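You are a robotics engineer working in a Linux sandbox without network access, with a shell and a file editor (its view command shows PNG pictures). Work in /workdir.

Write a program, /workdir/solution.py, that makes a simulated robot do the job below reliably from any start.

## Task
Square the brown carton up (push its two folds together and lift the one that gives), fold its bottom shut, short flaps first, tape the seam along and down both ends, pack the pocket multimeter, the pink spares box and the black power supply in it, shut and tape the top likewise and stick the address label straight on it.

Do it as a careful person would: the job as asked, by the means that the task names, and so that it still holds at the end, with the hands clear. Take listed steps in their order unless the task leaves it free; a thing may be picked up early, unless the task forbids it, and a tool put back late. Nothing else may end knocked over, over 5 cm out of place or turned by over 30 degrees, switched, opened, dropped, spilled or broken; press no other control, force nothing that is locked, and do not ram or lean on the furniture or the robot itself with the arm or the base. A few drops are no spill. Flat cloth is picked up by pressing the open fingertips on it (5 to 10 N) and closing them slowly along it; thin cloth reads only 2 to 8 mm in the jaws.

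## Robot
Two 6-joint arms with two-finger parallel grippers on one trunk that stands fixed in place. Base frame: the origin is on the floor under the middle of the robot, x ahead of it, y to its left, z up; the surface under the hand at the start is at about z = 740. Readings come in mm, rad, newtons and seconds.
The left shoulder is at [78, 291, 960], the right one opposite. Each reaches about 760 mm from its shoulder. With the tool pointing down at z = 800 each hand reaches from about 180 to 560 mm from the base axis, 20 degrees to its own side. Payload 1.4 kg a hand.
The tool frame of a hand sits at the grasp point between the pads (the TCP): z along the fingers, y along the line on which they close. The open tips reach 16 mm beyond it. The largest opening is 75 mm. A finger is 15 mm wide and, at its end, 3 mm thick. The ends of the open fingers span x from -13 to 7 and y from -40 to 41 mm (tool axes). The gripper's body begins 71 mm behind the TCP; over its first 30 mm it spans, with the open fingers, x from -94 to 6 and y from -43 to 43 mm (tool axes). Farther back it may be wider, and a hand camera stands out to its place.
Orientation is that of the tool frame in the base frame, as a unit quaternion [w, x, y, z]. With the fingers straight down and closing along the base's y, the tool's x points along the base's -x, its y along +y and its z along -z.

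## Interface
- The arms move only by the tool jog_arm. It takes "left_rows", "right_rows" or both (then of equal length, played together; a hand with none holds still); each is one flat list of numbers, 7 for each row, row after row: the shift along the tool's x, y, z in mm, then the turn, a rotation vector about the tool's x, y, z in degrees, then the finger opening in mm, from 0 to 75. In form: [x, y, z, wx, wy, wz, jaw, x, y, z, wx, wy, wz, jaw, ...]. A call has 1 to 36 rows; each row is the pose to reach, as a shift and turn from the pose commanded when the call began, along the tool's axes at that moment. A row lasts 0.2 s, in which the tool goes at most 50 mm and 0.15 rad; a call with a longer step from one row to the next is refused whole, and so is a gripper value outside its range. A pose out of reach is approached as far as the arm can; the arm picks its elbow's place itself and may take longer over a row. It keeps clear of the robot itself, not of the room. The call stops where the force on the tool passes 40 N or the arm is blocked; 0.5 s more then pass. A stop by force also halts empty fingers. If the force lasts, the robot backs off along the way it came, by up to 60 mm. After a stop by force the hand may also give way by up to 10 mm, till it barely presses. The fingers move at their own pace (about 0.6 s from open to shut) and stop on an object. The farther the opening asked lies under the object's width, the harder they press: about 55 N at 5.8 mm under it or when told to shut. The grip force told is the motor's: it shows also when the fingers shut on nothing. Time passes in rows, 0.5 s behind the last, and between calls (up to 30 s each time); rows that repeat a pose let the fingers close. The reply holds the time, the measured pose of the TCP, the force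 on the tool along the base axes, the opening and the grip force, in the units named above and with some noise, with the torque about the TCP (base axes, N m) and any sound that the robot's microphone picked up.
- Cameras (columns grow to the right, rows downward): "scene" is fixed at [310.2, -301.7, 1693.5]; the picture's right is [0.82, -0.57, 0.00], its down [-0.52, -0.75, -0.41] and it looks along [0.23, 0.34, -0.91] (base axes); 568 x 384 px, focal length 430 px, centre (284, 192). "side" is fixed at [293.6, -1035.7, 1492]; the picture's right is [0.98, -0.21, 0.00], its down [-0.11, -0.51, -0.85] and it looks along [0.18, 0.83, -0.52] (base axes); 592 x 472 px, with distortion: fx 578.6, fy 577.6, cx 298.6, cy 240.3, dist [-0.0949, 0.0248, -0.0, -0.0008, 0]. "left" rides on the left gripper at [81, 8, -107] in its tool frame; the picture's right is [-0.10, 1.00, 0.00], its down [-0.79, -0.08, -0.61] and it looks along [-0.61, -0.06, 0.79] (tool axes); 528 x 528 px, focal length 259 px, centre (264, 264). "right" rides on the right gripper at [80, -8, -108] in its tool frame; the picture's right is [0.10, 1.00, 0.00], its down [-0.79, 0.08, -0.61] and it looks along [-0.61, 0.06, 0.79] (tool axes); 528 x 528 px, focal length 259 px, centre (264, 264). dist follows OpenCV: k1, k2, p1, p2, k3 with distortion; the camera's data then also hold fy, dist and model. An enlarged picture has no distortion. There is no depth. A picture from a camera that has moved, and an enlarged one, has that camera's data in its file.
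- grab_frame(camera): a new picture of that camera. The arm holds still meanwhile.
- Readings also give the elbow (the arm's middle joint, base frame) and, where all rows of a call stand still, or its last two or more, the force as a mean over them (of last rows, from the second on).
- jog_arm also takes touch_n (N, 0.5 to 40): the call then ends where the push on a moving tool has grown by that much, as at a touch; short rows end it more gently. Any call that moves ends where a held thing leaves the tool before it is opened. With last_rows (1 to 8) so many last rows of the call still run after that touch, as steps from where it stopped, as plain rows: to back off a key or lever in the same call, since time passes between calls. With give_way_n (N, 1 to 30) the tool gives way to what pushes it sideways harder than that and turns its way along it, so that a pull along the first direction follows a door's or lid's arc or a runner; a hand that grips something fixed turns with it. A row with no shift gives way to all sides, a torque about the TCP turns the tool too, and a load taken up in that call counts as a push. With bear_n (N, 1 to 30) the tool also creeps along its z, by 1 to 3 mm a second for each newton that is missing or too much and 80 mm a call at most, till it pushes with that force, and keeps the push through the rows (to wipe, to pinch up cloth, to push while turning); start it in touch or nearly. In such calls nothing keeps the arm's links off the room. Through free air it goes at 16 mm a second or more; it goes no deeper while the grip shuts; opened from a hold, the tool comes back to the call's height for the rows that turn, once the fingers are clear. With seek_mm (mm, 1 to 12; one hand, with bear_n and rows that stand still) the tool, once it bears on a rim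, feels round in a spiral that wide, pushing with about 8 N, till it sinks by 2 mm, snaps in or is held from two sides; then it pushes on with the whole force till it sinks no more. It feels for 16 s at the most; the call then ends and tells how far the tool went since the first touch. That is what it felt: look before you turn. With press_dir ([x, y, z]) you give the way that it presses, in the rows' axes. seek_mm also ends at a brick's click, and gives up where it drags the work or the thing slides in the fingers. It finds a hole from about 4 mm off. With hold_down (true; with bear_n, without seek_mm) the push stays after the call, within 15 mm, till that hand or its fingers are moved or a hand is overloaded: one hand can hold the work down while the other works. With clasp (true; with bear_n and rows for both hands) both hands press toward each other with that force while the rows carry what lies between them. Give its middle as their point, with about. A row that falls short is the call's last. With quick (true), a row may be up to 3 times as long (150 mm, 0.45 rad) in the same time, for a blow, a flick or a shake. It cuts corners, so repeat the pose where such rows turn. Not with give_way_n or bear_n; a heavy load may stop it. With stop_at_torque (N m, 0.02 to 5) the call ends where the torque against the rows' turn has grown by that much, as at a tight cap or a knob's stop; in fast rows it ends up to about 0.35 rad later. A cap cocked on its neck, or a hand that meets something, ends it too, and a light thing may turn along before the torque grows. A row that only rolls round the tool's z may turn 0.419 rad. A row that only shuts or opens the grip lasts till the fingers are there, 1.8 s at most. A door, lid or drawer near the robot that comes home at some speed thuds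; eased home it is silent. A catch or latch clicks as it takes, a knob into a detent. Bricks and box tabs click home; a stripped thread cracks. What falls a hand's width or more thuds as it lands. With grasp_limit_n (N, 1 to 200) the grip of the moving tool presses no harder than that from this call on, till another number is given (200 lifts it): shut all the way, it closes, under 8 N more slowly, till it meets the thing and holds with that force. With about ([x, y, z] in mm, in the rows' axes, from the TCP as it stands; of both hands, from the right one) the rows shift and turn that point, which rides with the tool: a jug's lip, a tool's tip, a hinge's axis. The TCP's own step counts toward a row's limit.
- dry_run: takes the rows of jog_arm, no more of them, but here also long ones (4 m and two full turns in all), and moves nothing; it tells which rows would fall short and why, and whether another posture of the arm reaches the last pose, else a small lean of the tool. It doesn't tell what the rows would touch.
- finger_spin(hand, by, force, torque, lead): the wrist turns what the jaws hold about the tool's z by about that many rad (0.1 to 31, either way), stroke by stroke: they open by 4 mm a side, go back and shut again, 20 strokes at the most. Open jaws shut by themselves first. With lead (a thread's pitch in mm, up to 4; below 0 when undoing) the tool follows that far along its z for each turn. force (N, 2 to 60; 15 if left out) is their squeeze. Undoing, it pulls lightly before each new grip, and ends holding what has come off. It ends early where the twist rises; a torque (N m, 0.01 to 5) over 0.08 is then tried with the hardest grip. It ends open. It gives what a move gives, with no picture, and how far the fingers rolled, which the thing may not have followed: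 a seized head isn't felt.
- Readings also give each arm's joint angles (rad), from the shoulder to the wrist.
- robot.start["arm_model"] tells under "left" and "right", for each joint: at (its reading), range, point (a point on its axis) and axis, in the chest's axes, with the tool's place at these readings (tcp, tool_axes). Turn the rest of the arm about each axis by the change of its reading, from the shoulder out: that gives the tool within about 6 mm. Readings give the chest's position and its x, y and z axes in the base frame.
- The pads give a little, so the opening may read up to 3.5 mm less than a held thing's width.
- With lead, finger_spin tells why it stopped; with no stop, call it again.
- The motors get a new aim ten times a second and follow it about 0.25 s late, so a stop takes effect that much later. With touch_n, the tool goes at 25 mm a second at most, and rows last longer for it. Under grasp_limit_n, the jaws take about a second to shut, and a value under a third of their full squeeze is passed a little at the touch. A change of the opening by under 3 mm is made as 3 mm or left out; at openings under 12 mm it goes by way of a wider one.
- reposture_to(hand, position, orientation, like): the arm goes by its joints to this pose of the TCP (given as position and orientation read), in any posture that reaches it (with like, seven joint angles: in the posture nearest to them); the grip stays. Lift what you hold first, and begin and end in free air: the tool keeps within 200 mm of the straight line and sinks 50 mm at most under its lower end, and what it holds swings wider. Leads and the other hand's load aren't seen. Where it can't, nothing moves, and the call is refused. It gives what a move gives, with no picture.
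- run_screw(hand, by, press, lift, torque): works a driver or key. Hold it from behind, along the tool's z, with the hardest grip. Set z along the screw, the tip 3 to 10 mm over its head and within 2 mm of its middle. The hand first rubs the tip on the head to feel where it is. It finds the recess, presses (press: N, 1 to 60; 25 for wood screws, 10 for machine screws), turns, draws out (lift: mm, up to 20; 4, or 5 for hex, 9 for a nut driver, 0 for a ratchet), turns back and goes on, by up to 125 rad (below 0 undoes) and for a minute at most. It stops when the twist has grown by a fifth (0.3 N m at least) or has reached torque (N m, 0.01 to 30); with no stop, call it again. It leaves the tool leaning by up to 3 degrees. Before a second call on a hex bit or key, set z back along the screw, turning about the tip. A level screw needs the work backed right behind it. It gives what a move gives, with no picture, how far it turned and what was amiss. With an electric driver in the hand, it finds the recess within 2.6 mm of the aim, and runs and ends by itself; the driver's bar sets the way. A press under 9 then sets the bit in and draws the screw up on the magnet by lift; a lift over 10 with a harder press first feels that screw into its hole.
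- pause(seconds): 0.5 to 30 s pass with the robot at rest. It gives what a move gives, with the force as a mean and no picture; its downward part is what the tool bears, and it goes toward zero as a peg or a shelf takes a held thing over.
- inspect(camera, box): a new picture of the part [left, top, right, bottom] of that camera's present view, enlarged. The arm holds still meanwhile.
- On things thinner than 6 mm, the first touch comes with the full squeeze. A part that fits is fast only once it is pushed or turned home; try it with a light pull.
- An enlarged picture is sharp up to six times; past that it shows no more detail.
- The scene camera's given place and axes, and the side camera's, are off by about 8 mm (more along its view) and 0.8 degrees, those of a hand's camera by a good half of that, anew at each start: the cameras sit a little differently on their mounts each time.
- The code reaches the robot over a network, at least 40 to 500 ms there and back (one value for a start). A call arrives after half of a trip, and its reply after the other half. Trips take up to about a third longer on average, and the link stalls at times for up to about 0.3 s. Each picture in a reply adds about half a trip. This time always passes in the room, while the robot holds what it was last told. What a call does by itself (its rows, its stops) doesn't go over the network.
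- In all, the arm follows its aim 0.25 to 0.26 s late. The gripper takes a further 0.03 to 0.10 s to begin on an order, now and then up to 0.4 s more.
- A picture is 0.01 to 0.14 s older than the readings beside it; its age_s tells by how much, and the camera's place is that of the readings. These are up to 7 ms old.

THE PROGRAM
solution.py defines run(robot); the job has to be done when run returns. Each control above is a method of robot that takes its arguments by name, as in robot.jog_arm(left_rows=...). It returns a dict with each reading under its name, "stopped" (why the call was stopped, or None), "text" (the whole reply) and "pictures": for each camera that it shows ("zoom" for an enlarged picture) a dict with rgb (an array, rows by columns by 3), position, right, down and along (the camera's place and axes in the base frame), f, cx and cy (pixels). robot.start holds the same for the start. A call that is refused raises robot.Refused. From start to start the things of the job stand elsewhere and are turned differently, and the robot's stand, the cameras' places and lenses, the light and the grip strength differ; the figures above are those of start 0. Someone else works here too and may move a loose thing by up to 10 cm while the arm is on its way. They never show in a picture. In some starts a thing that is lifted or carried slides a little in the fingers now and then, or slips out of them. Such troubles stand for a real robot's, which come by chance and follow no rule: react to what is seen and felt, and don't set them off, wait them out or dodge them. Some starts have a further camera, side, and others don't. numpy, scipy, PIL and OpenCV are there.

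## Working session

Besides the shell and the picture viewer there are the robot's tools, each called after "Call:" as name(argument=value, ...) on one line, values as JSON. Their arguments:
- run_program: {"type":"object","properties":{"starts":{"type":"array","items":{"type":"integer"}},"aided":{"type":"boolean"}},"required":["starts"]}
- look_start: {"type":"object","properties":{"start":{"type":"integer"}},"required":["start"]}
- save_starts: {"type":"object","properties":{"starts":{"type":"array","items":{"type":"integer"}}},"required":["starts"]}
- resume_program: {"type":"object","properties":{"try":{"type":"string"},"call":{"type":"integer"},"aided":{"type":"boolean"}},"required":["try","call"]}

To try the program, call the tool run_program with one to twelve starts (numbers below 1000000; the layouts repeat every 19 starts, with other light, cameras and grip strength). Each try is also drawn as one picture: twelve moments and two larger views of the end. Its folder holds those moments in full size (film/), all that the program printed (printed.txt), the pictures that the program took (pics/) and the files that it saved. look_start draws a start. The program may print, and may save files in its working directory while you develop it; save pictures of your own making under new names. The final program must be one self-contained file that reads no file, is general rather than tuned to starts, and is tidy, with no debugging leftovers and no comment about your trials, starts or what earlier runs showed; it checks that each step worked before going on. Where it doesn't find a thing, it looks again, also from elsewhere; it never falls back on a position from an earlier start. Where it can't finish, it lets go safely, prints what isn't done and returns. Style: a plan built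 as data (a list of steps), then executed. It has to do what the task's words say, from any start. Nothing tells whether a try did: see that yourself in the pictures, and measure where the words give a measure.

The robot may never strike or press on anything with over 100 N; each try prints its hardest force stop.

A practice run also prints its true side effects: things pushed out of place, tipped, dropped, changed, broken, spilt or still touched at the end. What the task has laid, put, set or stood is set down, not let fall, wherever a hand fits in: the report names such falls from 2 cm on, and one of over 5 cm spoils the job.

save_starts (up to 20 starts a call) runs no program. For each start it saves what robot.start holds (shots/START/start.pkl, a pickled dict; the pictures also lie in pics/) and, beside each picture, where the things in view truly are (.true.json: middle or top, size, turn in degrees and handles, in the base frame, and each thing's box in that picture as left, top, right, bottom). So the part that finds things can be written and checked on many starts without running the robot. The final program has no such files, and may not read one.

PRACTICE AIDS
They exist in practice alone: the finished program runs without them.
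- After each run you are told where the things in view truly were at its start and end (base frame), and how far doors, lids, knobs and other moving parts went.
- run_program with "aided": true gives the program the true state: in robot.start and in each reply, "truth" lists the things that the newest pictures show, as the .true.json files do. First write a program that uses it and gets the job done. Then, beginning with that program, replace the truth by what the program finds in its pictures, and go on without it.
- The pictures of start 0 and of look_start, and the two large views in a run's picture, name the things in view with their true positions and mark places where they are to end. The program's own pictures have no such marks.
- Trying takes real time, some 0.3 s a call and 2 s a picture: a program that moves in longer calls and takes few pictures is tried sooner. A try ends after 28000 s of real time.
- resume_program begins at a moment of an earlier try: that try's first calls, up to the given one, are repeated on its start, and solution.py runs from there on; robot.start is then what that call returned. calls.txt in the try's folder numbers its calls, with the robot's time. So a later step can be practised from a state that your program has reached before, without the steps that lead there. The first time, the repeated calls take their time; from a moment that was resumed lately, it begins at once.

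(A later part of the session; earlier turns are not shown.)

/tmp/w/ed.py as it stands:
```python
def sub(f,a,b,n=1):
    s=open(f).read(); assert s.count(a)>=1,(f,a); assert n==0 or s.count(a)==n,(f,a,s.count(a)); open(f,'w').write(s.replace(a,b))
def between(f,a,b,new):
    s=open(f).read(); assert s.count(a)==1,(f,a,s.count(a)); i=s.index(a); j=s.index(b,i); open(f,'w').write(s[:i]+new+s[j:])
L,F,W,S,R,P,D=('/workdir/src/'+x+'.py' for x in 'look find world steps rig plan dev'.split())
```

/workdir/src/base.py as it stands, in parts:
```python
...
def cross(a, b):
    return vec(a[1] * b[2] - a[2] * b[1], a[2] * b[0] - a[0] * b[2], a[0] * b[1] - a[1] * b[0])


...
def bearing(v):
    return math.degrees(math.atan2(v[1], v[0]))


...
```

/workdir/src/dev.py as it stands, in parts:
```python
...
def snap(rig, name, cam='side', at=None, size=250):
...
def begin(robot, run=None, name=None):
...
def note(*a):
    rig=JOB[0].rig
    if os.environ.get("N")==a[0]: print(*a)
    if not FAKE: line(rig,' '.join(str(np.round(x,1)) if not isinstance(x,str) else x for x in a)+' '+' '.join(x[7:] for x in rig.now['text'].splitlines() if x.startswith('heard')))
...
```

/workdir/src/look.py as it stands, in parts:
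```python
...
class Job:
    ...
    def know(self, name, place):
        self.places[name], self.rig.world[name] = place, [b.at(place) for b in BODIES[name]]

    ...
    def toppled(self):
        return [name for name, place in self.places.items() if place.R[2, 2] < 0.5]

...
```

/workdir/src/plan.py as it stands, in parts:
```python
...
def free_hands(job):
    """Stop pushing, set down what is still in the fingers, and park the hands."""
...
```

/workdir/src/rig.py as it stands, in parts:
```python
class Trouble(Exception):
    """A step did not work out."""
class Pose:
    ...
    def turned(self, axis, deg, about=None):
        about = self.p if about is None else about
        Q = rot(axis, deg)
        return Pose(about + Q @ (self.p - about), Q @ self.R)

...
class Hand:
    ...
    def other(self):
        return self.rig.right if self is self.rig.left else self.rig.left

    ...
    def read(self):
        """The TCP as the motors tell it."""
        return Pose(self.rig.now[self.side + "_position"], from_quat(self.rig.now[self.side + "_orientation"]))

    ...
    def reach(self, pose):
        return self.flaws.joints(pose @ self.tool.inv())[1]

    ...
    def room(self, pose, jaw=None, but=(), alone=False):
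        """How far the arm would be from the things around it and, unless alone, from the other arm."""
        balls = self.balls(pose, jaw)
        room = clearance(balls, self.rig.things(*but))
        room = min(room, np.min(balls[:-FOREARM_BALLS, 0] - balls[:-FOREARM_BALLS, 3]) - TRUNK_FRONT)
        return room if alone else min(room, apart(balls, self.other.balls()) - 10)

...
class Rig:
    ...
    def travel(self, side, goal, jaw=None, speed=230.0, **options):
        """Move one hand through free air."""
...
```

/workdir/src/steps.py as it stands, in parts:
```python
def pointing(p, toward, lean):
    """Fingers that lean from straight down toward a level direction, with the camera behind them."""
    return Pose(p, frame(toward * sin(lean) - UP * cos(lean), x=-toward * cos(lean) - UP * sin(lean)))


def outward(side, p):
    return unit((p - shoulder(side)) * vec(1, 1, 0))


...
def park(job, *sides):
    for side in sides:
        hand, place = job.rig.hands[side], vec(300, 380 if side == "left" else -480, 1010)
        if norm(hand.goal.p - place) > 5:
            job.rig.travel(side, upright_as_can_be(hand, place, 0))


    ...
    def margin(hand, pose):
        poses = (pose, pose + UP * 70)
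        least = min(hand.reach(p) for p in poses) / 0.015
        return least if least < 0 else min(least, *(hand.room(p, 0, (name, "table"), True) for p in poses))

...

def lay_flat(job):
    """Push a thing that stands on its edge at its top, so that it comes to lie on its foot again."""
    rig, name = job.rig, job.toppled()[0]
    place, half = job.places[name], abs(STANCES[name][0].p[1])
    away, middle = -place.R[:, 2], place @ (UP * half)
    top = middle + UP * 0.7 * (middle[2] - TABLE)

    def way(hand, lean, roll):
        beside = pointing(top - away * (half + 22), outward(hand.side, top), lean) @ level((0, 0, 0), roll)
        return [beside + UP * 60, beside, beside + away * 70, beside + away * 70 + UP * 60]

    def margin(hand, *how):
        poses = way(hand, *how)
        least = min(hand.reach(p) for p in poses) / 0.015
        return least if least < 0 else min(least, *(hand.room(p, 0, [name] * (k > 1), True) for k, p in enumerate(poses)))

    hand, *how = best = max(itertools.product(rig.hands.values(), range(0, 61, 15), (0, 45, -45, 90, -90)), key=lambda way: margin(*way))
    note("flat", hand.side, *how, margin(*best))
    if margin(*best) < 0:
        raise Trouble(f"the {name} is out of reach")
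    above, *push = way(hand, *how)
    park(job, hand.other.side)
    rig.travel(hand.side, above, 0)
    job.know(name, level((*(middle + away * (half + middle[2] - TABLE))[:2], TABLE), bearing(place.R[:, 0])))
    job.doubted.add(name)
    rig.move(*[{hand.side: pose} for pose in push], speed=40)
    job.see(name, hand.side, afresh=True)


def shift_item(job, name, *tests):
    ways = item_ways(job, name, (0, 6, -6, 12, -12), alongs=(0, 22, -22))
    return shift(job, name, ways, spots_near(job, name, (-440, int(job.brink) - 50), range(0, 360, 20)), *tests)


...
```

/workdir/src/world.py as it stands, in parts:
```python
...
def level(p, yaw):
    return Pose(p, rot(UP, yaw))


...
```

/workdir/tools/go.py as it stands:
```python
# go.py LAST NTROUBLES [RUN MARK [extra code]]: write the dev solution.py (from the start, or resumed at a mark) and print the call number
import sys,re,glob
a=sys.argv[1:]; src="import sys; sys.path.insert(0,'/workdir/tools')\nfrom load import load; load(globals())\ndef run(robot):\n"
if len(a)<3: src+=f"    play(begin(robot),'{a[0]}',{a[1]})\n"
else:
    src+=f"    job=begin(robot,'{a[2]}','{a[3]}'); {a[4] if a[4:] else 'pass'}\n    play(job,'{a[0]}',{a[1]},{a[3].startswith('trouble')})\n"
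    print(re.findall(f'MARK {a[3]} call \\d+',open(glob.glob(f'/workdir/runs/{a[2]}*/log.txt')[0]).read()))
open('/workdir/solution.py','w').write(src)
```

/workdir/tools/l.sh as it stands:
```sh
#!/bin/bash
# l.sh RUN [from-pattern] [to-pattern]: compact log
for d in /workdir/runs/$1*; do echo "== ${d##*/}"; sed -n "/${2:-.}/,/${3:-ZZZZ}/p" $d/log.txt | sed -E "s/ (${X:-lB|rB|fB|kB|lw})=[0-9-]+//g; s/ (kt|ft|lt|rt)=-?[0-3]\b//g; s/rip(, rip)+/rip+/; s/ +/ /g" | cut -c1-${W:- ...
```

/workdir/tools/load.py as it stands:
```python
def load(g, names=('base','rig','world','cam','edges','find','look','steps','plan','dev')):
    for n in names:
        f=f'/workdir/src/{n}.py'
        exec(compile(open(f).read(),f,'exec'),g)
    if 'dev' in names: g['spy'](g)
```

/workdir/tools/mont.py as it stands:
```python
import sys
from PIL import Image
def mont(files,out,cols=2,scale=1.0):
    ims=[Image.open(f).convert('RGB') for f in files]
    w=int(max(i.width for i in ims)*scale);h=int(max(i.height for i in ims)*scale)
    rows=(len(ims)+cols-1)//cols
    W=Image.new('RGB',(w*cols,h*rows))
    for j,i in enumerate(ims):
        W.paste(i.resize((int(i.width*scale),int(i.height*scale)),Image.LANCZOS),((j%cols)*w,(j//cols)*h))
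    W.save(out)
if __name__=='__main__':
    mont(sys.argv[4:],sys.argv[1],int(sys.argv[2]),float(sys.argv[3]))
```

```bash
cd /workdir; python3 - <<'E'
exec(open('/tmp/w/ed.py').read())
between(S,'def lay_flat(job):','    def margin(hand, *how):\n        poses = way','''def lay_flat(job):
    """Tip a thing that stands on its edge over its far side, so that it comes to lie on its foot again."""
    rig, name = job.rig, job.toppled()[0]
    place, half = job.places[name], abs(STANCES[name][0].p[1])
    away, middle = -place.R[:, 2], place @ (UP * half)
    height = middle[2] - TABLE
    touch, pivot = Pose(middle + UP * 0.55 * height - away * (half + 5)), middle + away * half - UP * height
    arc = [touch.turned(cross(UP, away), angle, pivot).p + UP * min(angle / 3, 6) for angle in (0, 15, 30, 45)]

    def way(hand, lean, roll):
        fingers = pointing(np.zeros(3), outward(hand.side, middle), lean) @ level((0, 0, 0), roll)
        return [fingers + p for p in (arc[0] - away * 20 + UP * 60, arc[0] - away * 20, *arc, arc[-1] + UP * 60)]

''')
sub(S,"(middle + away * (half + middle[2] - TABLE))[:2]","(pivot + away * height)[:2]")
E
sed -n 250,280p src/steps.py; python3 tools/go.py back 2 078_start136 trouble1
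```

```text
def lay_flat(job):
    """Tip a thing that stands on its edge over its far side, so that it comes to lie on its foot again."""
    rig, name = job.rig, job.toppled()[0]
    place, half = job.places[name], abs(STANCES[name][0].p[1])
    away, middle = -place.R[:, 2], place @ (UP * half)
    height = middle[2] - TABLE
    touch, pivot = Pose(middle + UP * 0.55 * height - away * (half + 5)), middle + away * half - UP * height
    arc = [touch.turned(cross(UP, away), angle, pivot).p + UP * min(angle / 3, 6) for angle in (0, 15, 30, 45)]

    def way(hand, lean, roll):
        fingers = pointing(np.zeros(3), outward(hand.side, middle), lean) @ level((0, 0, 0), roll)
        return [fingers + p for p in (arc[0] - away * 20 + UP * 60, arc[0] - away * 20, *arc, arc[-1] + UP * 60)]

    def margin(hand, *how):
        poses = way(hand, *how)
        least = min(hand.reach(p) for p in poses) / 0.015
        return least if least < 0 else min(least, *(hand.room(p, 0, [name] * (k > 1), True) for k, p in enumerate(poses)))

    hand, *how = best = max(itertools.product(rig.hands.values(), range(0, 61, 15), (0, 45, -45, 90, -90)), key=lambda way: margin(*way))
    note("flat", hand.side, *how, margin(*best))
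    if margin(*best) < 0:
        raise Trouble(f"the {name} is out of reach")
    above, *push = way(hand, *how)
    park(job, hand.other.side)
    rig.travel(hand.side, above, 0)
    job.know(name, level((*(pivot + away * height)[:2], TABLE), bearing(place.R[:, 0])))
    job.doubted.add(name)
    rig.move(*[{hand.side: pose} for pose in push], speed=40)
    job.see(name, hand.side, afresh=True)


['MARK trouble1 call 543']
```

Call:
resume_program(try="078_start136", call=543, aided=true)

```text
start 136: the program ran to its end; ended at 1681 s after 36 calls; force stops 0; side effects: none; picture: runs/079_start136/film.png
truly, at the start (base frame, mm): brown carton middle [360.0, -172.0, 742.0], turned -93.0 degrees; pocket multimeter middle [281.0, 144.0, 754.0], turned -89.0 degrees; brown carton inside top [318.0, -170.0, 818.0], turned -93.0 degrees; pink spares box middle [283.0, 43.0, 754.0], turned 11.0 degrees; black power supply middle [408.0, 39.0, 755.0], turned -84.0 degrees; address label middle [397.0, 182.0, 815.0], turned -101.0 degrees; brown carton left bottom flap middle [280.0, -133.0, 748.0], turned to 0.0 degrees (shut 90.0, open 0.0); brown carton front bottom flap middle [274.0, -168.0, 742.0], turned to 0.0 degrees (shut 90.0, open 0.0); label feeder middle [422.0, 177.0, 777.0], turned -101.0 degrees; brown carton left wall middle [362.0, -137.0, 748.0], turned to 2.0 degrees (shut 90.0, open 0.0); brown carton back bottom flap middle [267.0, -318.0, 751.0], turned to 0.0 degrees (shut 90.0, open 0.0); brown carton left top flap middle [444.0, -141.0, 748.0], turned to 0.0 degrees (shut 90.0, open 0.0); brown carton front top flap middle [446.0, -177.0, 742.0], turned to 0.0 degrees (shut 90.0, open 0.0); brown carton back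 wall middle [353.0, -322.0, 751.0], turned to 178.0 degrees (shut 90.0, open 0.0); brown carton back top flap middle [439.0, -326.0, 751.0], turned to 0.0 degrees (shut 90.0, open 0.0)
truly, at the end (base frame, mm): brown carton middle [485.0, -124.0, 790.0], turned -60.0 degrees; pocket multimeter middle [380.0, -189.0, 762.0], turned 30.0 degrees; pink spares box middle [425.0, -115.0, 761.0], turned 30.0 degrees; black power supply middle [471.0, -198.0, 762.0], turned -149.0 degrees; address label middle [443.0, -148.0, 840.0], turned -149.0 degrees; blue tape gun middle [460.0, -596.0, 786.0], turned 69.0 degrees; brown carton right wall middle [476.0, -260.0, 790.0], turned to 88.8 degrees (shut 90.0, open 0.0); brown carton right top flap middle [456.0, -228.0, 834.0], turned to 90.0 degrees (shut 90.0, open 0.0); brown carton back top flap middle [387.0, -184.0, 838.0], turned to 90.2 degrees (shut 90.0, open 0.0); brown carton back wall middle [354.0, -203.0, 790.0], turned to 91.2 degrees (shut 90.0, open 0.0); label feeder middle [422.0, 177.0, 777.0], turned -101.0 degrees; brown carton back bottom flap middle [387.0, -184.0, 742.0], turned to 90.0 degrees (shut 90.0, open 0.0); brown carton front top flap middle [452.0, -143.0, 838.0], turned to 90.3 degrees (shut 90.0, open 0.0); brown carton left top flap middle [383.0, -99.0, 834.0], turned to 90.0 degrees (shut 90.0, open 0.0); brown carton front bottom flap middle [452.0, -143.0, 742.0], turned to 90.0 degrees (shut 90.0, open 0.0)
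truly, parts that move: brown carton left bottom flap turns from 90 (shut) to 0 (open) degrees: 0 at the start, 0 to 151.9 on the way, 89.7 at the end; brown carton front bottom flap turns from 90 (shut) to 0 (open) degrees: 0 at the start, -7.7 to 90.4 on the way, 90 at the end; brown carton left wall turns from 90 (shut) to 0 (open) degrees: 2 at the start, 2 to 135 on the way, 88.8 at the end; brown carton back bottom flap turns from 90 (shut) to 0 (open) degrees: 0 at the start, -1.6 to 90.4 on the way, 90 at the end; brown carton left top flap turns from 90 (shut) to 0 (open) degrees: 0 at the start, -1.5 to 139.7 on the way, 90 at the end; brown carton front top flap turns from 90 (shut) to 0 (open) degrees: 0 at the start, -1.7 to 90.4 on the way, 90.3 at the end; brown carton back wall turns from 90 (shut) to 0 (open) degrees: 178 at the start, 45 to 178 on the way, 91.2 at the end; brown carton back top flap turns from 90 (shut) to 0 (open) degrees: 0 at the start, -6.1 to 90.3 on the way, 90.2 at the end
put the tape gun back: the tape gun stands on its edge
put the tape gun back: the tape gun stands on its edge
```

```bash
cd /workdir; tools/l.sh 079 | cut -c1-160 | grep -v "EDGEWISE.*UNSURE" | head -30; python3 - <<'E'
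import pickle,glob
for f in sorted(glob.glob('/workdir/runs/07[89]*/p0*.pkl')):
    t=pickle.load(open(f,'rb'))['truth'].get('blue tape gun')
    print(f[14:17],f[-14:],{k:t[k] for k in t if k in('centre','yaw','tilt','size')})
E
```

```text
== 079_start136
 see box p1 e0.45 d0.1 moved [1.7 0.3] err [-1.6 -3.1] -0.2 skew -2/1 [90 90 90 90] kt=90 ft=90 lt=90 rt=90 1s
flat right 30 90 6.4 lm-2,1,1 F-1,1,0 rm-1,-1,0 F2,-1,1 kt=90 ft=90 lt=90 rt=90 C 485 -124 790 -60 90
 see gun p3 e0.11 c0.26 d0.5 UNSURE moved [39.1 4.9] err [27.2 11.5] -3.9
 see gun p3 e0.09 c0.29 d0.5 UNSURE moved [67. 0.3] err [52.2 -5.4] -9.0
 see EDGEWISE p3 e0.36 c0.50 d0.3 moved [62.5 11. ] 
TROUBLE back the tape gun stands on its edge @return_gun:349>lay_flat:278
 at lm1,1,1 F0,0,0 rm1,0,0 F2,-2,-1 kt=90 ft=90 lt=90 rt=90 C 485 -124 790 -60 90
MARK trouble1 call 560 t=1619
 see box p5 e0.43 d0.2 moved [1.1 0.3] err [-2.7 -2.7] -0.5 skew -3/1 [90 90 90 90] kt=90 ft=90 lt=90 rt=90 1s
flat right 30 45 7.2 lm0,0,1 F-2,0,0 rm1,-1,0 F0,0,1 kt=90 ft=90 lt=90 rt=90 C 485 -124 790 -60 90
 see gun p7 e0.10 c0.13 d0.7 UNSURE moved [41.7 0.6] err [14.7 5.9] -7.4
 see gun p7 e0.16 c0.00 d0.8 UNSURE moved [ 99.5 145. ] err [-11.9 -52.5] -151.7
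 see gun p8 e0.14 c0.27 d0.9 UNSURE moved [38.4 0.9] err [20. 11.5] -7.7
 see gun p7 e0.14 c0.19 d0.6 UNSURE moved [100.6 26.3] err [-11.8 -53.7] -33.1
 see EDGEWISE p7 e0.50 c0.76 d0.3 moved [59.7 5.2] 
TROUBLE back the tape gun stands on its edge @return_gun:349>lay_flat:278
 at lm1,0,1 F0,0,0 rm1,0,0 F1,0,-1 kt=90 ft=90 lt=90 rt=90 C 485 -124 790 -60 90
MARK trouble2 call 579 t=1675
078 /p001_left.pkl {'centre': [526.0, -654.0, 786.0], 'size': [307.0, 125.0, 58.0], 'yaw': 37.0, 'tilt': 90}
078 p002_right.pkl {'centre': [526.0, -654.0, 786.0], 'size': [307.0, 125.0, 58.0], 'yaw': 37.0, 'tilt': 90}
078 /p003_left.pkl {'centre': [526.0, -654.0, 786.0], 'size': [307.0, 125.0, 58.0], 'yaw': 37.0, 'tilt': 90}
078 p004_right.pkl {'centre': [526.0, -654.0, 786.0], 'size': [307.0, 125.0, 58.0], 'yaw': 37.0, 'tilt': 90}
078 p005_right.pkl {'centre': [526.0, -654.0, 786.0], 'size': [307.0, 125.0, 58.0], 'yaw': 37.0, 'tilt': 90}
078 held_right.pkl {'centre': [526.0, -654.0, 786.0], 'size': [307.0, 125.0, 58.0], 'yaw': 37.0, 'tilt': 90}
078 p007_right.pkl {'centre': [526.0, -654.0, 786.0], 'size': [307.0, 125.0, 58.0], 'yaw': 37.0, 'tilt': 90}
078 p008_right.pkl {'centre': [526.0, -654.0, 786.0], 'size': [307.0, 125.0, 58.0], 'yaw': 37.0, 'tilt': 90}
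078 p010_right.pkl {'centre': [526.0, -654.0, 786.0], 'size': [307.0, 125.0, 58.0], 'yaw': 37.0, 'tilt': 90}
078 /p011_left.pkl {'centre': [526.0, -654.0, 786.0], 'size': [307.0, 125.0, 58.0], 'yaw': 37.0, 'tilt': 90}
078 p012_right.pkl {'centre': [526.0, -654.0, 786.0], 'size': [307.0, 125.0, 58.0], 'yaw': 37.0, 'tilt': 90}
078 /p013_left.pkl {'centre': [526.0, -654.0, 786.0], 'size': [307.0, 125.0, 58.0], 'yaw': 37.0, 'tilt': 90}
078 p014_right.pkl {'centre': [526.0, -654.0, 786.0], 'size': [307.0, 125.0, 58.0], 'yaw': 37.0, 'tilt': 90}
078 p015_right.pkl {'centre': [498.0, -623.0, 786.0], 'size': [307.0, 125.0, 58.0], 'yaw': 52.0, 'tilt': 90}
078 /p017_left.pkl {'centre': [498.0, -623.0, 786.0], 'size': [307.0, 125.0, 58.0], 'yaw': 52.0, 'tilt': 90}
078 p018_right.pkl {'centre': [498.0, -623.0, 786.0], 'size': [307.0, 125.0, 58.0], 'yaw': 52.0, 'tilt': 90}
078 p019_right.pkl {'centre': [464.0, -601.0, 786.0], 'size': [307.0, 125.0, 58.0], 'yaw': 66.0, 'tilt': 90}
078 p020_right.pkl {'centre': [464.0, -601.0, 786.0], 'size': [307.0, 125.0, 58.0], 'yaw': 66.0, 'tilt': 90}
078 /p022_left.pkl {'centre': [464.0, -601.0, 786.0], 'size': [307.0, 125.0, 58.0], 'yaw': 66.0, 'tilt': 90}
078 p023_right.pkl {'centre': [464.0, -601.0, 786.0], 'size': [307.0, 125.0, 58.0], 'yaw': 66.0, 'tilt': 90}
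078 p024_right.pkl {'centre': [427.0, -588.0, 786.0], 'size': [307.0, 125.0, 58.0], 'yaw': 80.0, 'tilt': 90}
078 p025_right.pkl {'centre': [427.0, -588.0, 786.0], 'size': [307.0, 125.0, 58.0], 'yaw': 80.0, 'tilt': 90}
078 /p027_left.pkl {'centre': [427.0, -588.0, 786.0], 'size': [307.0, 125.0, 58.0], 'yaw': 80.0, 'tilt': 90}
078 p028_right.pkl {'centre': [427.0, -588.0, 786.0], 'size': [307.0, 125.0, 58.0], 'yaw': 80.0, 'tilt': 90}
078 p029_right.pkl {'centre': [389.0, -586.0, 786.0], 'size': [307.0, 125.0, 58.0], 'yaw': 93.0, 'tilt': 90}
078 p030_right.pkl {'centre': [389.0, -586.0, 786.0], 'size': [307.0, 125.0, 58.0], 'yaw': 93.0, 'tilt': 90}
078 p031_right.pkl {'centre': [389.0, -586.0, 786.0], 'size': [307.0, 125.0, 58.0], 'yaw': 93.0, 'tilt': 90}
078 /p032_left.pkl {'centre': [389.0, -586.0, 786.0], 'size': [307.0, 125.0, 58.0], 'yaw': 93.0, 'tilt': 90}
078 /p033_left.pkl {'centre': [389.0, -586.0, 786.0], 'size': [307.0, 125.0, 58.0], 'yaw': 93.0, 'tilt': 90}
078 /p034_left.pkl {'centre': [389.0, -586.0, 786.0], 'size': [307.0, 125.0, 58.0], 'yaw': 93.0, 'tilt': 90}
078 /p035_left.pkl {'centre': [389.0, -586.0, 786.0], 'size': [307.0, 125.0, 58.0], 'yaw': 93.0, 'tilt': 90}
078 /p036_left.pkl {'centre': [389.0, -586.0, 786.0], 'size': [307.0, 125.0, 58.0], 'yaw': 93.0, 'tilt': 90}
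078 /p037_left.pkl {'centre': [389.0, -586.0, 786.0], 'size': [307.0, 125.0, 58.0], 'yaw': 93.0, 'tilt': 90}
078 /p038_left.pkl {'centre': [389.0, -586.0, 786.0], 'size': [307.0, 125.0, 58.0], 'yaw': 93.0, 'tilt': 90}
078 p039_right.pkl {'centre': [389.0, -586.0, 786.0], 'size': [307.0, 125.0, 58.0], 'yaw': 93.0, 'tilt': 90}
078 p040_right.pkl {'centre': [389.0, -586.0, 786.0], 'size': [307.0, 125.0, 58.0], 'yaw': 93.0, 'tilt': 90}
078 p041_right.pkl {'centre': [389.0, -586.0, 786.0], 'size': [307.0, 125.0, 58.0], 'yaw': 93.0, 'tilt': 90}
078 p042_right.pkl {'centre': [389.0, -586.0, 786.0], 'size': [307.0, 125.0, 58.0], 'yaw': 93.0, 'tilt': 90}
078 p043_right.pkl {'centre': [389.0, -586.0, 786.0], 'size': [307.0, 125.0, 58.0], 'yaw': 93.0, 'tilt': 90}
078 p044_right.pkl {'centre': [389.0, -586.0, 786.0], 'size': [307.0, 125.0, 58.0], 'yaw': 93.0, 'tilt': 90}
078 p045_right.pkl {'centre': [389.0, -586.0, 786.0], 'size': [307.0, 125.0, 58.0], 'yaw': 93.0, 'tilt': 90}
079 /p001_left.pkl {'centre': [498.0, -623.0, 786.0], 'size': [307.0, 125.0, 58.0], 'yaw': 52.0, 'tilt': 90}
079 p002_right.pkl {'centre': [498.0, -623.0, 786.0], 'size': [307.0, 125.0, 58.0], 'yaw': 52.0, 'tilt': 90}
079 p003_right.pkl {'centre': [480.0, -608.0, 786.0], 'size': [307.0, 125.0, 58.0], 'yaw': 60.0, 'tilt': 90}
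079 /p005_left.pkl {'centre': [480.0, -608.0, 786.0], 'size': [307.0, 125.0, 58.0], 'yaw': 60.0, 'tilt': 90}
079 p006_right.pkl {'centre': [480.0, -608.0, 786.0], 'size': [307.0, 125.0, 58.0], 'yaw': 60.0, 'tilt': 90}
079 p007_right.pkl {'centre': [460.0, -596.0, 786.0], 'size': [307.0, 125.0, 58.0], 'yaw': 69.0, 'tilt': 90}
079 p008_right.pkl {'centre': [460.0, -596.0, 786.0], 'size': [307.0, 125.0, 58.0], 'yaw': 69.0, 'tilt': 90}
```

```bash
cd /workdir; cat > solution.py <<'E'
import sys; sys.path.insert(0,'/workdir/tools')
from load import load; load(globals())
def run(robot):
    job=begin(robot,'078_start136','trouble1'); rig=job.rig
    free_hands(job)
    mv=rig.move
    def move(*keys,**o):
        if o.get('speed')==40:
            for k in keys:
                mv(k,**o); snap(rig,'t','side' if 'side' in FIX else 'scene',k['right'].p-UP*40,130); t=TR['blue tape gun']; L(k['right'].p,rig.right.miss,rig.right.force,t['centre'],t['yaw'],t['tilt'])
            raise Stop
        mv(*keys,**o)
    rig.move=move
    try: lay_flat(job)
    except Stop: pass
E
```

```text
(no output)
```

Call:
resume_program(try="078_start136", call=543, aided=true)

```text
start 136: the program ran to its end; ended at 1611 s after 20 calls; force stops 0; side effects: none; picture: runs/080_start136/film.png
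truly, at the start (base frame, mm): brown carton middle [360.0, -172.0, 742.0], turned -93.0 degrees; pocket multimeter middle [281.0, 144.0, 754.0], turned -89.0 degrees; brown carton inside top [318.0, -170.0, 818.0], turned -93.0 degrees; pink spares box middle [283.0, 43.0, 754.0], turned 11.0 degrees; black power supply middle [408.0, 39.0, 755.0], turned -84.0 degrees; address label middle [397.0, 182.0, 815.0], turned -101.0 degrees; brown carton left bottom flap middle [280.0, -133.0, 748.0], turned to 0.0 degrees (shut 90.0, open 0.0); brown carton front bottom flap middle [274.0, -168.0, 742.0], turned to 0.0 degrees (shut 90.0, open 0.0); label feeder middle [422.0, 177.0, 777.0], turned -101.0 degrees; brown carton left wall middle [362.0, -137.0, 748.0], turned to 2.0 degrees (shut 90.0, open 0.0); brown carton back bottom flap middle [267.0, -318.0, 751.0], turned to 0.0 degrees (shut 90.0, open 0.0); brown carton left top flap middle [444.0, -141.0, 748.0], turned to 0.0 degrees (shut 90.0, open 0.0); brown carton front top flap middle [446.0, -177.0, 742.0], turned to 0.0 degrees (shut 90.0, open 0.0); brown carton back wall middle [353.0, -322.0, 751.0], turned to 178.0 degrees (shut 90.0, open 0.0); brown carton back top flap middle [439.0, -326.0, 751.0], turned to 0.0 degrees (shut 90.0, open 0.0)
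truly, at the end (base frame, mm): brown carton middle [485.0, -124.0, 790.0], turned -60.0 degrees; address label middle [443.0, -148.0, 840.0], turned -149.0 degrees; blue tape gun middle [478.0, -607.0, 786.0], turned 61.0 degrees; brown carton right wall middle [476.0, -260.0, 790.0], turned to 88.8 degrees (shut 90.0, open 0.0); brown carton right top flap middle [456.0, -228.0, 834.0], turned to 90.0 degrees (shut 90.0, open 0.0); label feeder middle [422.0, 177.0, 777.0], turned -101.0 degrees; brown carton back top flap middle [387.0, -184.0, 838.0], turned to 90.2 degrees (shut 90.0, open 0.0); brown carton back wall middle [354.0, -203.0, 790.0], turned to 91.2 degrees (shut 90.0, open 0.0); brown carton front top flap middle [452.0, -143.0, 838.0], turned to 90.3 degrees (shut 90.0, open 0.0); orange cloth middle [504.0, -973.0, 766.0], its own corners [[390.0, -931.0, 741.0], [530.0, -957.0, 741.0], [646.0, -1051.0, 741.0], [448.0, -932.0, 800.0]], 19% lying open
truly, parts that move: brown carton left bottom flap turns from 90 (shut) to 0 (open) degrees: 0 at the start, 0 to 0 on the way, 0 at the end; brown carton front bottom flap turns from 90 (shut) to 0 (open) degrees: 0 at the start, 0 to 0 on the way, 0 at the end; brown carton left wall turns from 90 (shut) to 0 (open) degrees: 2 at the start, 2 to 2 on the way, 2 at the end; brown carton back bottom flap turns from 90 (shut) to 0 (open) degrees: 0 at the start, 0 to 0 on the way, 0 at the end; brown carton left top flap turns from 90 (shut) to 0 (open) degrees: 0 at the start, 0 to 90 on the way, 90 at the end; brown carton front top flap turns from 90 (shut) to 0 (open) degrees: 0 at the start, 0 to 90.3 on the way, 90.3 at the end; brown carton back wall turns from 90 (shut) to 0 (open) degrees: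 178 at the start, 91.2 to 178 on the way, 91.2 at the end; brown carton back top flap turns from 90 (shut) to 0 (open) degrees: 0 at the start, 0 to 90.2 on the way, 90.2 at the end
```

```bash
cd /workdir; cat runs/080*/log.txt | cut -c1-150; python3 tools/mont.py v/a.png 3 0.8 runs/080*/s0*.png
```

```text
flat right 30 90 6.4  lm0,1,0 F0,0,0 rm0,0,0 F2,-1,1 kB=90 kt=90 fB=90 ft=90 lB=90 lt=90 lw=89 rB=90 rt=90 C 485 -124 790 -60 90
[ 573.4 -632.8  831.5] [-0.8 -0.2  1.5] [ 0.3 -1.   1. ] [498.0, -623.0, 786.0] 52.0 90
[ 557.9 -620.3  831.5] [ 1.3 -1.5  0.7] [ 3.6 -2.2  0.1] [493.0, -619.0, 786.0] 54.0 90
[ 537.7 -604.   850.2] [ 0.9 -0.3 -0.7] [ 2.8 -2.3  0.2] [486.0, -613.0, 786.0] 57.0 90
[ 515.5 -586.1  857.7] [-1.1  0.3 -1.3] [ 2.7 -1.9 -0.6] [478.0, -607.0, 786.0] 61.0 90
[ 492.7 -567.7  856.6] [-0.8 -0.4 -1.3] [ 2.9 -1.7 -1.4] [478.0, -607.0, 786.0] 61.0 90
[ 492.7 -567.7  916.6] [-0.4  0.1 -1.1] [-0.5  1.6 -1. ] [478.0, -607.0, 786.0] 61.0 90
```

View /workdir/v/a.png

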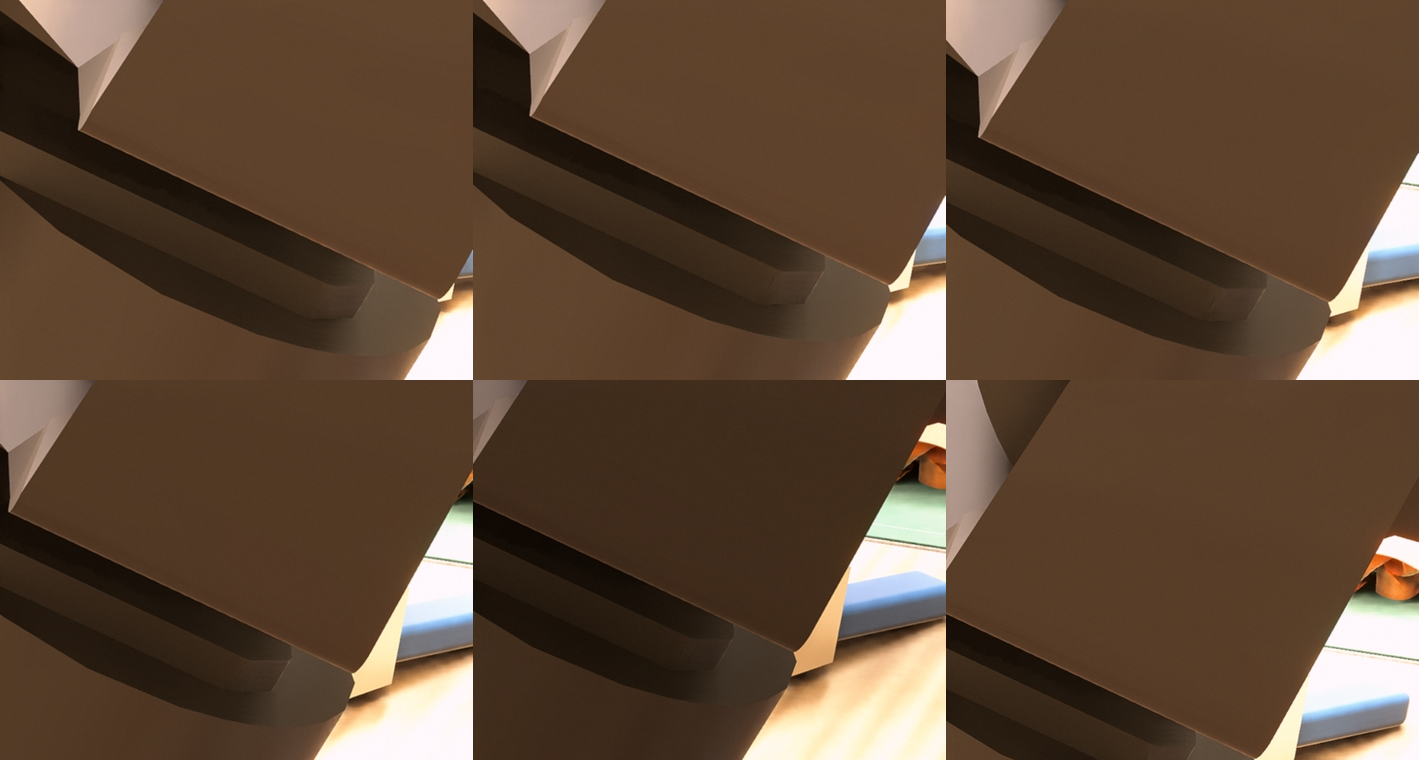

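```bash
cd /workdir; python3 - <<'E'
exec(open('/tmp/w/ed.py').read())
between(S,'def lay_flat(job):','def shift_item(','''def lay_flat(job):
    """Press on top of a thing that stands on its edge and draw that over, so that it comes to lie on its foot again."""
    rig, name = job.rig, job.toppled()[0]
    place, half = job.places[name], abs(STANCES[name][0].p[1])
    away, middle = -place.R[:, 2], place @ (UP * half)
    height = middle[2] - TABLE
    crown, pivot = Pose(middle + UP * (min(height, 52) - 3) + away * 0.35 * half), middle + away * half - UP * height
    arc = [crown.turned(cross(UP, away), angle, pivot).p for angle in (0, 12, 24, 36, 48)]

    def way(hand, lean, roll):
        fingers = pointing(np.zeros(3), outward(hand.side, middle), lean) @ level((0, 0, 0), roll)
        return [fingers + p for p in (arc[0] + UP * 50, *arc, arc[-1] + UP * 60)]

    def margin(hand, *how):
        poses = way(hand, *how)
        least = min(hand.reach(p) for p in poses) / 0.015
        return least if least < 0 else min(least, 12 - how[0] / 10, *(hand.room(p, 0, [name], True) for p in poses))

    hand, *how = best = max(itertools.product(rig.hands.values(), range(0, 61, 15), (0, 45, -45, 90, -90)), key=lambda way: margin(*way))
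    note("flat", hand.side, *how, margin(*best))
    if margin(*best) < 0:
        raise Trouble(f"the {name} is out of reach")
    side, (above, *over, clear) = hand.side, way(hand, *how)
    park(job, hand.other.side)
    rig.travel(side, above, 0)
    job.know(name, level((*(pivot + away * height)[:2], TABLE), bearing(place.R[:, 0])))
    job.doubted.add(name)
    rig.move({side: over[0]}, *[{side: pose, side + "_push": -UP * 4} for pose in over], {side: clear, side + "_push": np.zeros(3)}, speed=40)
    job.see(name, side, afresh=True)


''')
E
python3 tools/go.py back 2 078_start136 trouble1
```

```text
['MARK trouble1 call 543']
```

Call:
resume_program(try="078_start136", call=543, aided=true)

```text
start 136: the program ran to its end; ended at 1620 s after 16 calls; force stops 0; side effects: none; picture: runs/081_start136/film.png
truly, at the start (base frame, mm): brown carton middle [360.0, -172.0, 742.0], turned -93.0 degrees; pocket multimeter middle [281.0, 144.0, 754.0], turned -89.0 degrees; brown carton inside top [318.0, -170.0, 818.0], turned -93.0 degrees; pink spares box middle [283.0, 43.0, 754.0], turned 11.0 degrees; black power supply middle [408.0, 39.0, 755.0], turned -84.0 degrees; address label middle [397.0, 182.0, 815.0], turned -101.0 degrees; brown carton left bottom flap middle [280.0, -133.0, 748.0], turned to 0.0 degrees (shut 90.0, open 0.0); brown carton front bottom flap middle [274.0, -168.0, 742.0], turned to 0.0 degrees (shut 90.0, open 0.0); label feeder middle [422.0, 177.0, 777.0], turned -101.0 degrees; brown carton left wall middle [362.0, -137.0, 748.0], turned to 2.0 degrees (shut 90.0, open 0.0); brown carton back bottom flap middle [267.0, -318.0, 751.0], turned to 0.0 degrees (shut 90.0, open 0.0); brown carton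 left top flap middle [444.0, -141.0, 748.0], turned to 0.0 degrees (shut 90.0, open 0.0); brown carton front top flap middle [446.0, -177.0, 742.0], turned to 0.0 degrees (shut 90.0, open 0.0); brown carton back wall middle [353.0, -322.0, 751.0], turned to 178.0 degrees (shut 90.0, open 0.0); brown carton back top flap middle [439.0, -326.0, 751.0], turned to 0.0 degrees (shut 90.0, open 0.0)
truly, at the end (base frame, mm): brown carton middle [485.0, -124.0, 790.0], turned -60.0 degrees; address label middle [443.0, -148.0, 840.0], turned -149.0 degrees; blue tape gun middle [473.0, -600.0, 769.0], turned 57.0 degrees; label feeder middle [422.0, 177.0, 777.0], turned -101.0 degrees; brown carton right wall middle [476.0, -260.0, 790.0], turned to 88.8 degrees (shut 90.0, open 0.0); brown carton right top flap middle [456.0, -228.0, 834.0], turned to 90.0 degrees (shut 90.0, open 0.0); brown carton back wall middle [354.0, -203.0, 790.0], turned to 91.2 degrees (shut 90.0, open 0.0); brown carton back top flap middle [387.0, -184.0, 838.0], turned to 90.2 degrees (shut 90.0, open 0.0)
truly, parts that move: brown carton left bottom flap turns from 90 (shut) to 0 (open) degrees: 0 at the start, 0 to 0 on the way, 0 at the end; brown carton front bottom flap turns from 90 (shut) to 0 (open) degrees: 0 at the start, 0 to 0 on the way, 0 at the end; brown carton left wall turns from 90 (shut) to 0 (open) degrees: 2 at the start, 2 to 88.8 on the way, 88.8 at the end; brown carton back bottom flap turns from 90 (shut) to 0 (open) degrees: 0 at the start, 0 to 0 on the way, 0 at the end; brown carton left top flap turns from 90 (shut) to 0 (open) degrees: 0 at the start, 0 to 90 on the way, 90 at the end; brown carton front top flap turns from 90 (shut) to 0 (open) degrees: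 0 at the start, 0 to 90.3 on the way, 90.3 at the end; brown carton back wall turns from 90 (shut) to 0 (open) degrees: 178 at the start, 91.2 to 178 on the way, 91.2 at the end; brown carton back top flap turns from 90 (shut) to 0 (open) degrees: 0 at the start, 0 to 90.2 on the way, 90.2 at the end
```

```bash
cd /workdir; tools/l.sh 081 | cut -c1-130 | grep -v "EDGEWISE.*UNSURE" | head -40
```

```text
== 081_start136
 see box p1 e0.53 d0.1 moved [1.4 0.4] err [-1.4 -3. ] -0.3 skew -2/1 [90 90 90 90] kt=90 ft=90 lt=90 rt=90 1s
flat right 15 90 10.5 lm-2,0,1 F0,0,1 rm-1,-2,0 F2,-1,1 kt=90 ft=90 lt=90 rt=90 C 485 -124 790 -60 90
 see gun p3 e0.79 c0.78 d0.4 moved [40. 6.6] err [-0.3 -1. ] 0.8
 see gun p3 e0.79 c0.78 d0.4 moved [40.1 6.6] err [-0.2 -1.1] 0.8
MARK back call 559 t=1619
```

```bash
cd /workdir; python3 tools/go.py none 2 081_start136 back
```

```text
['MARK back call 559']
```

Call:
resume_program(try="081_start136", call=559, aided=true)

```text
start 136: the program ran to its end; ended at 1662 s after 21 calls; force stops 0; side effects: none; picture: runs/082_start136/film.png
truly, at the start (base frame, mm): brown carton middle [360.0, -172.0, 742.0], turned -93.0 degrees; pocket multimeter middle [281.0, 144.0, 754.0], turned -89.0 degrees; brown carton inside top [318.0, -170.0, 818.0], turned -93.0 degrees; pink spares box middle [283.0, 43.0, 754.0], turned 11.0 degrees; black power supply middle [408.0, 39.0, 755.0], turned -84.0 degrees; address label middle [397.0, 182.0, 815.0], turned -101.0 degrees; brown carton left bottom flap middle [280.0, -133.0, 748.0], turned to 0.0 degrees (shut 90.0, open 0.0); brown carton front bottom flap middle [274.0, -168.0, 742.0], turned to 0.0 degrees (shut 90.0, open 0.0); label feeder middle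 [422.0, 177.0, 777.0], turned -101.0 degrees; brown carton left wall middle [362.0, -137.0, 748.0], turned to 2.0 degrees (shut 90.0, open 0.0); brown carton back bottom flap middle [267.0, -318.0, 751.0], turned to 0.0 degrees (shut 90.0, open 0.0); brown carton left top flap middle [444.0, -141.0, 748.0], turned to 0.0 degrees (shut 90.0, open 0.0); brown carton front top flap middle [446.0, -177.0, 742.0], turned to 0.0 degrees (shut 90.0, open 0.0); brown carton back wall middle [353.0, -322.0, 751.0], turned to 178.0 degrees (shut 90.0, open 0.0); brown carton back top flap middle [439.0, -326.0, 751.0], turned to 0.0 degrees (shut 90.0, open 0.0)
truly, at the end (base frame, mm): brown carton middle [485.0, -124.0, 790.0], turned -60.0 degrees; address label middle [443.0, -148.0, 840.0], turned -149.0 degrees; blue tape gun middle [484.0, -565.0, 769.0], turned 13.0 degrees; label feeder middle [422.0, 177.0, 777.0], turned -101.0 degrees; brown carton right top flap middle [456.0, -228.0, 834.0], turned to 90.0 degrees (shut 90.0, open 0.0); brown carton back top flap middle [387.0, -184.0, 838.0], turned to 90.2 degrees (shut 90.0, open 0.0); brown carton back wall middle [354.0, -203.0, 790.0], turned to 91.2 degrees (shut 90.0, open 0.0); brown carton right wall middle [476.0, -260.0, 790.0], turned to 88.8 degrees (shut 90.0, open 0.0); brown carton front top flap middle [452.0, -143.0, 838.0], turned to 90.3 degrees (shut 90.0, open 0.0); brown carton left top flap middle [383.0, -99.0, 834.0], turned to 90.0 degrees (shut 90.0, open 0.0)
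truly, parts that move: brown carton left bottom flap turns from 90 (shut) to 0 (open) degrees: 0 at the start, 0 to 0 on the way, 0 at the end; brown carton front bottom flap turns from 90 (shut) to 0 (open) degrees: 0 at the start, 0 to 0 on the way, 0 at the end; brown carton left wall turns from 90 (shut) to 0 (open) degrees: 2 at the start, 2 to 88.8 on the way, 88.8 at the end; brown carton back bottom flap turns from 90 (shut) to 0 (open) degrees: 0 at the start, 0 to 90 on the way, 90 at the end; brown carton left top flap turns from 90 (shut) to 0 (open) degrees: 0 at the start, 0 to 90 on the way, 90 at the end; brown carton front top flap turns from 90 (shut) to 0 (open) degrees: 0 at the start, 0 to 90.3 on the way, 90.3 at the end; brown carton back wall turns from 90 (shut) to 0 (open) degrees: 178 at the start, 91.2 to 178 on the way, 91.2 at the end; brown carton back top flap turns from 90 (shut) to 0 (open) degrees: 0 at the start, 0 to 90.2 on the way, 90.2 at the end
```

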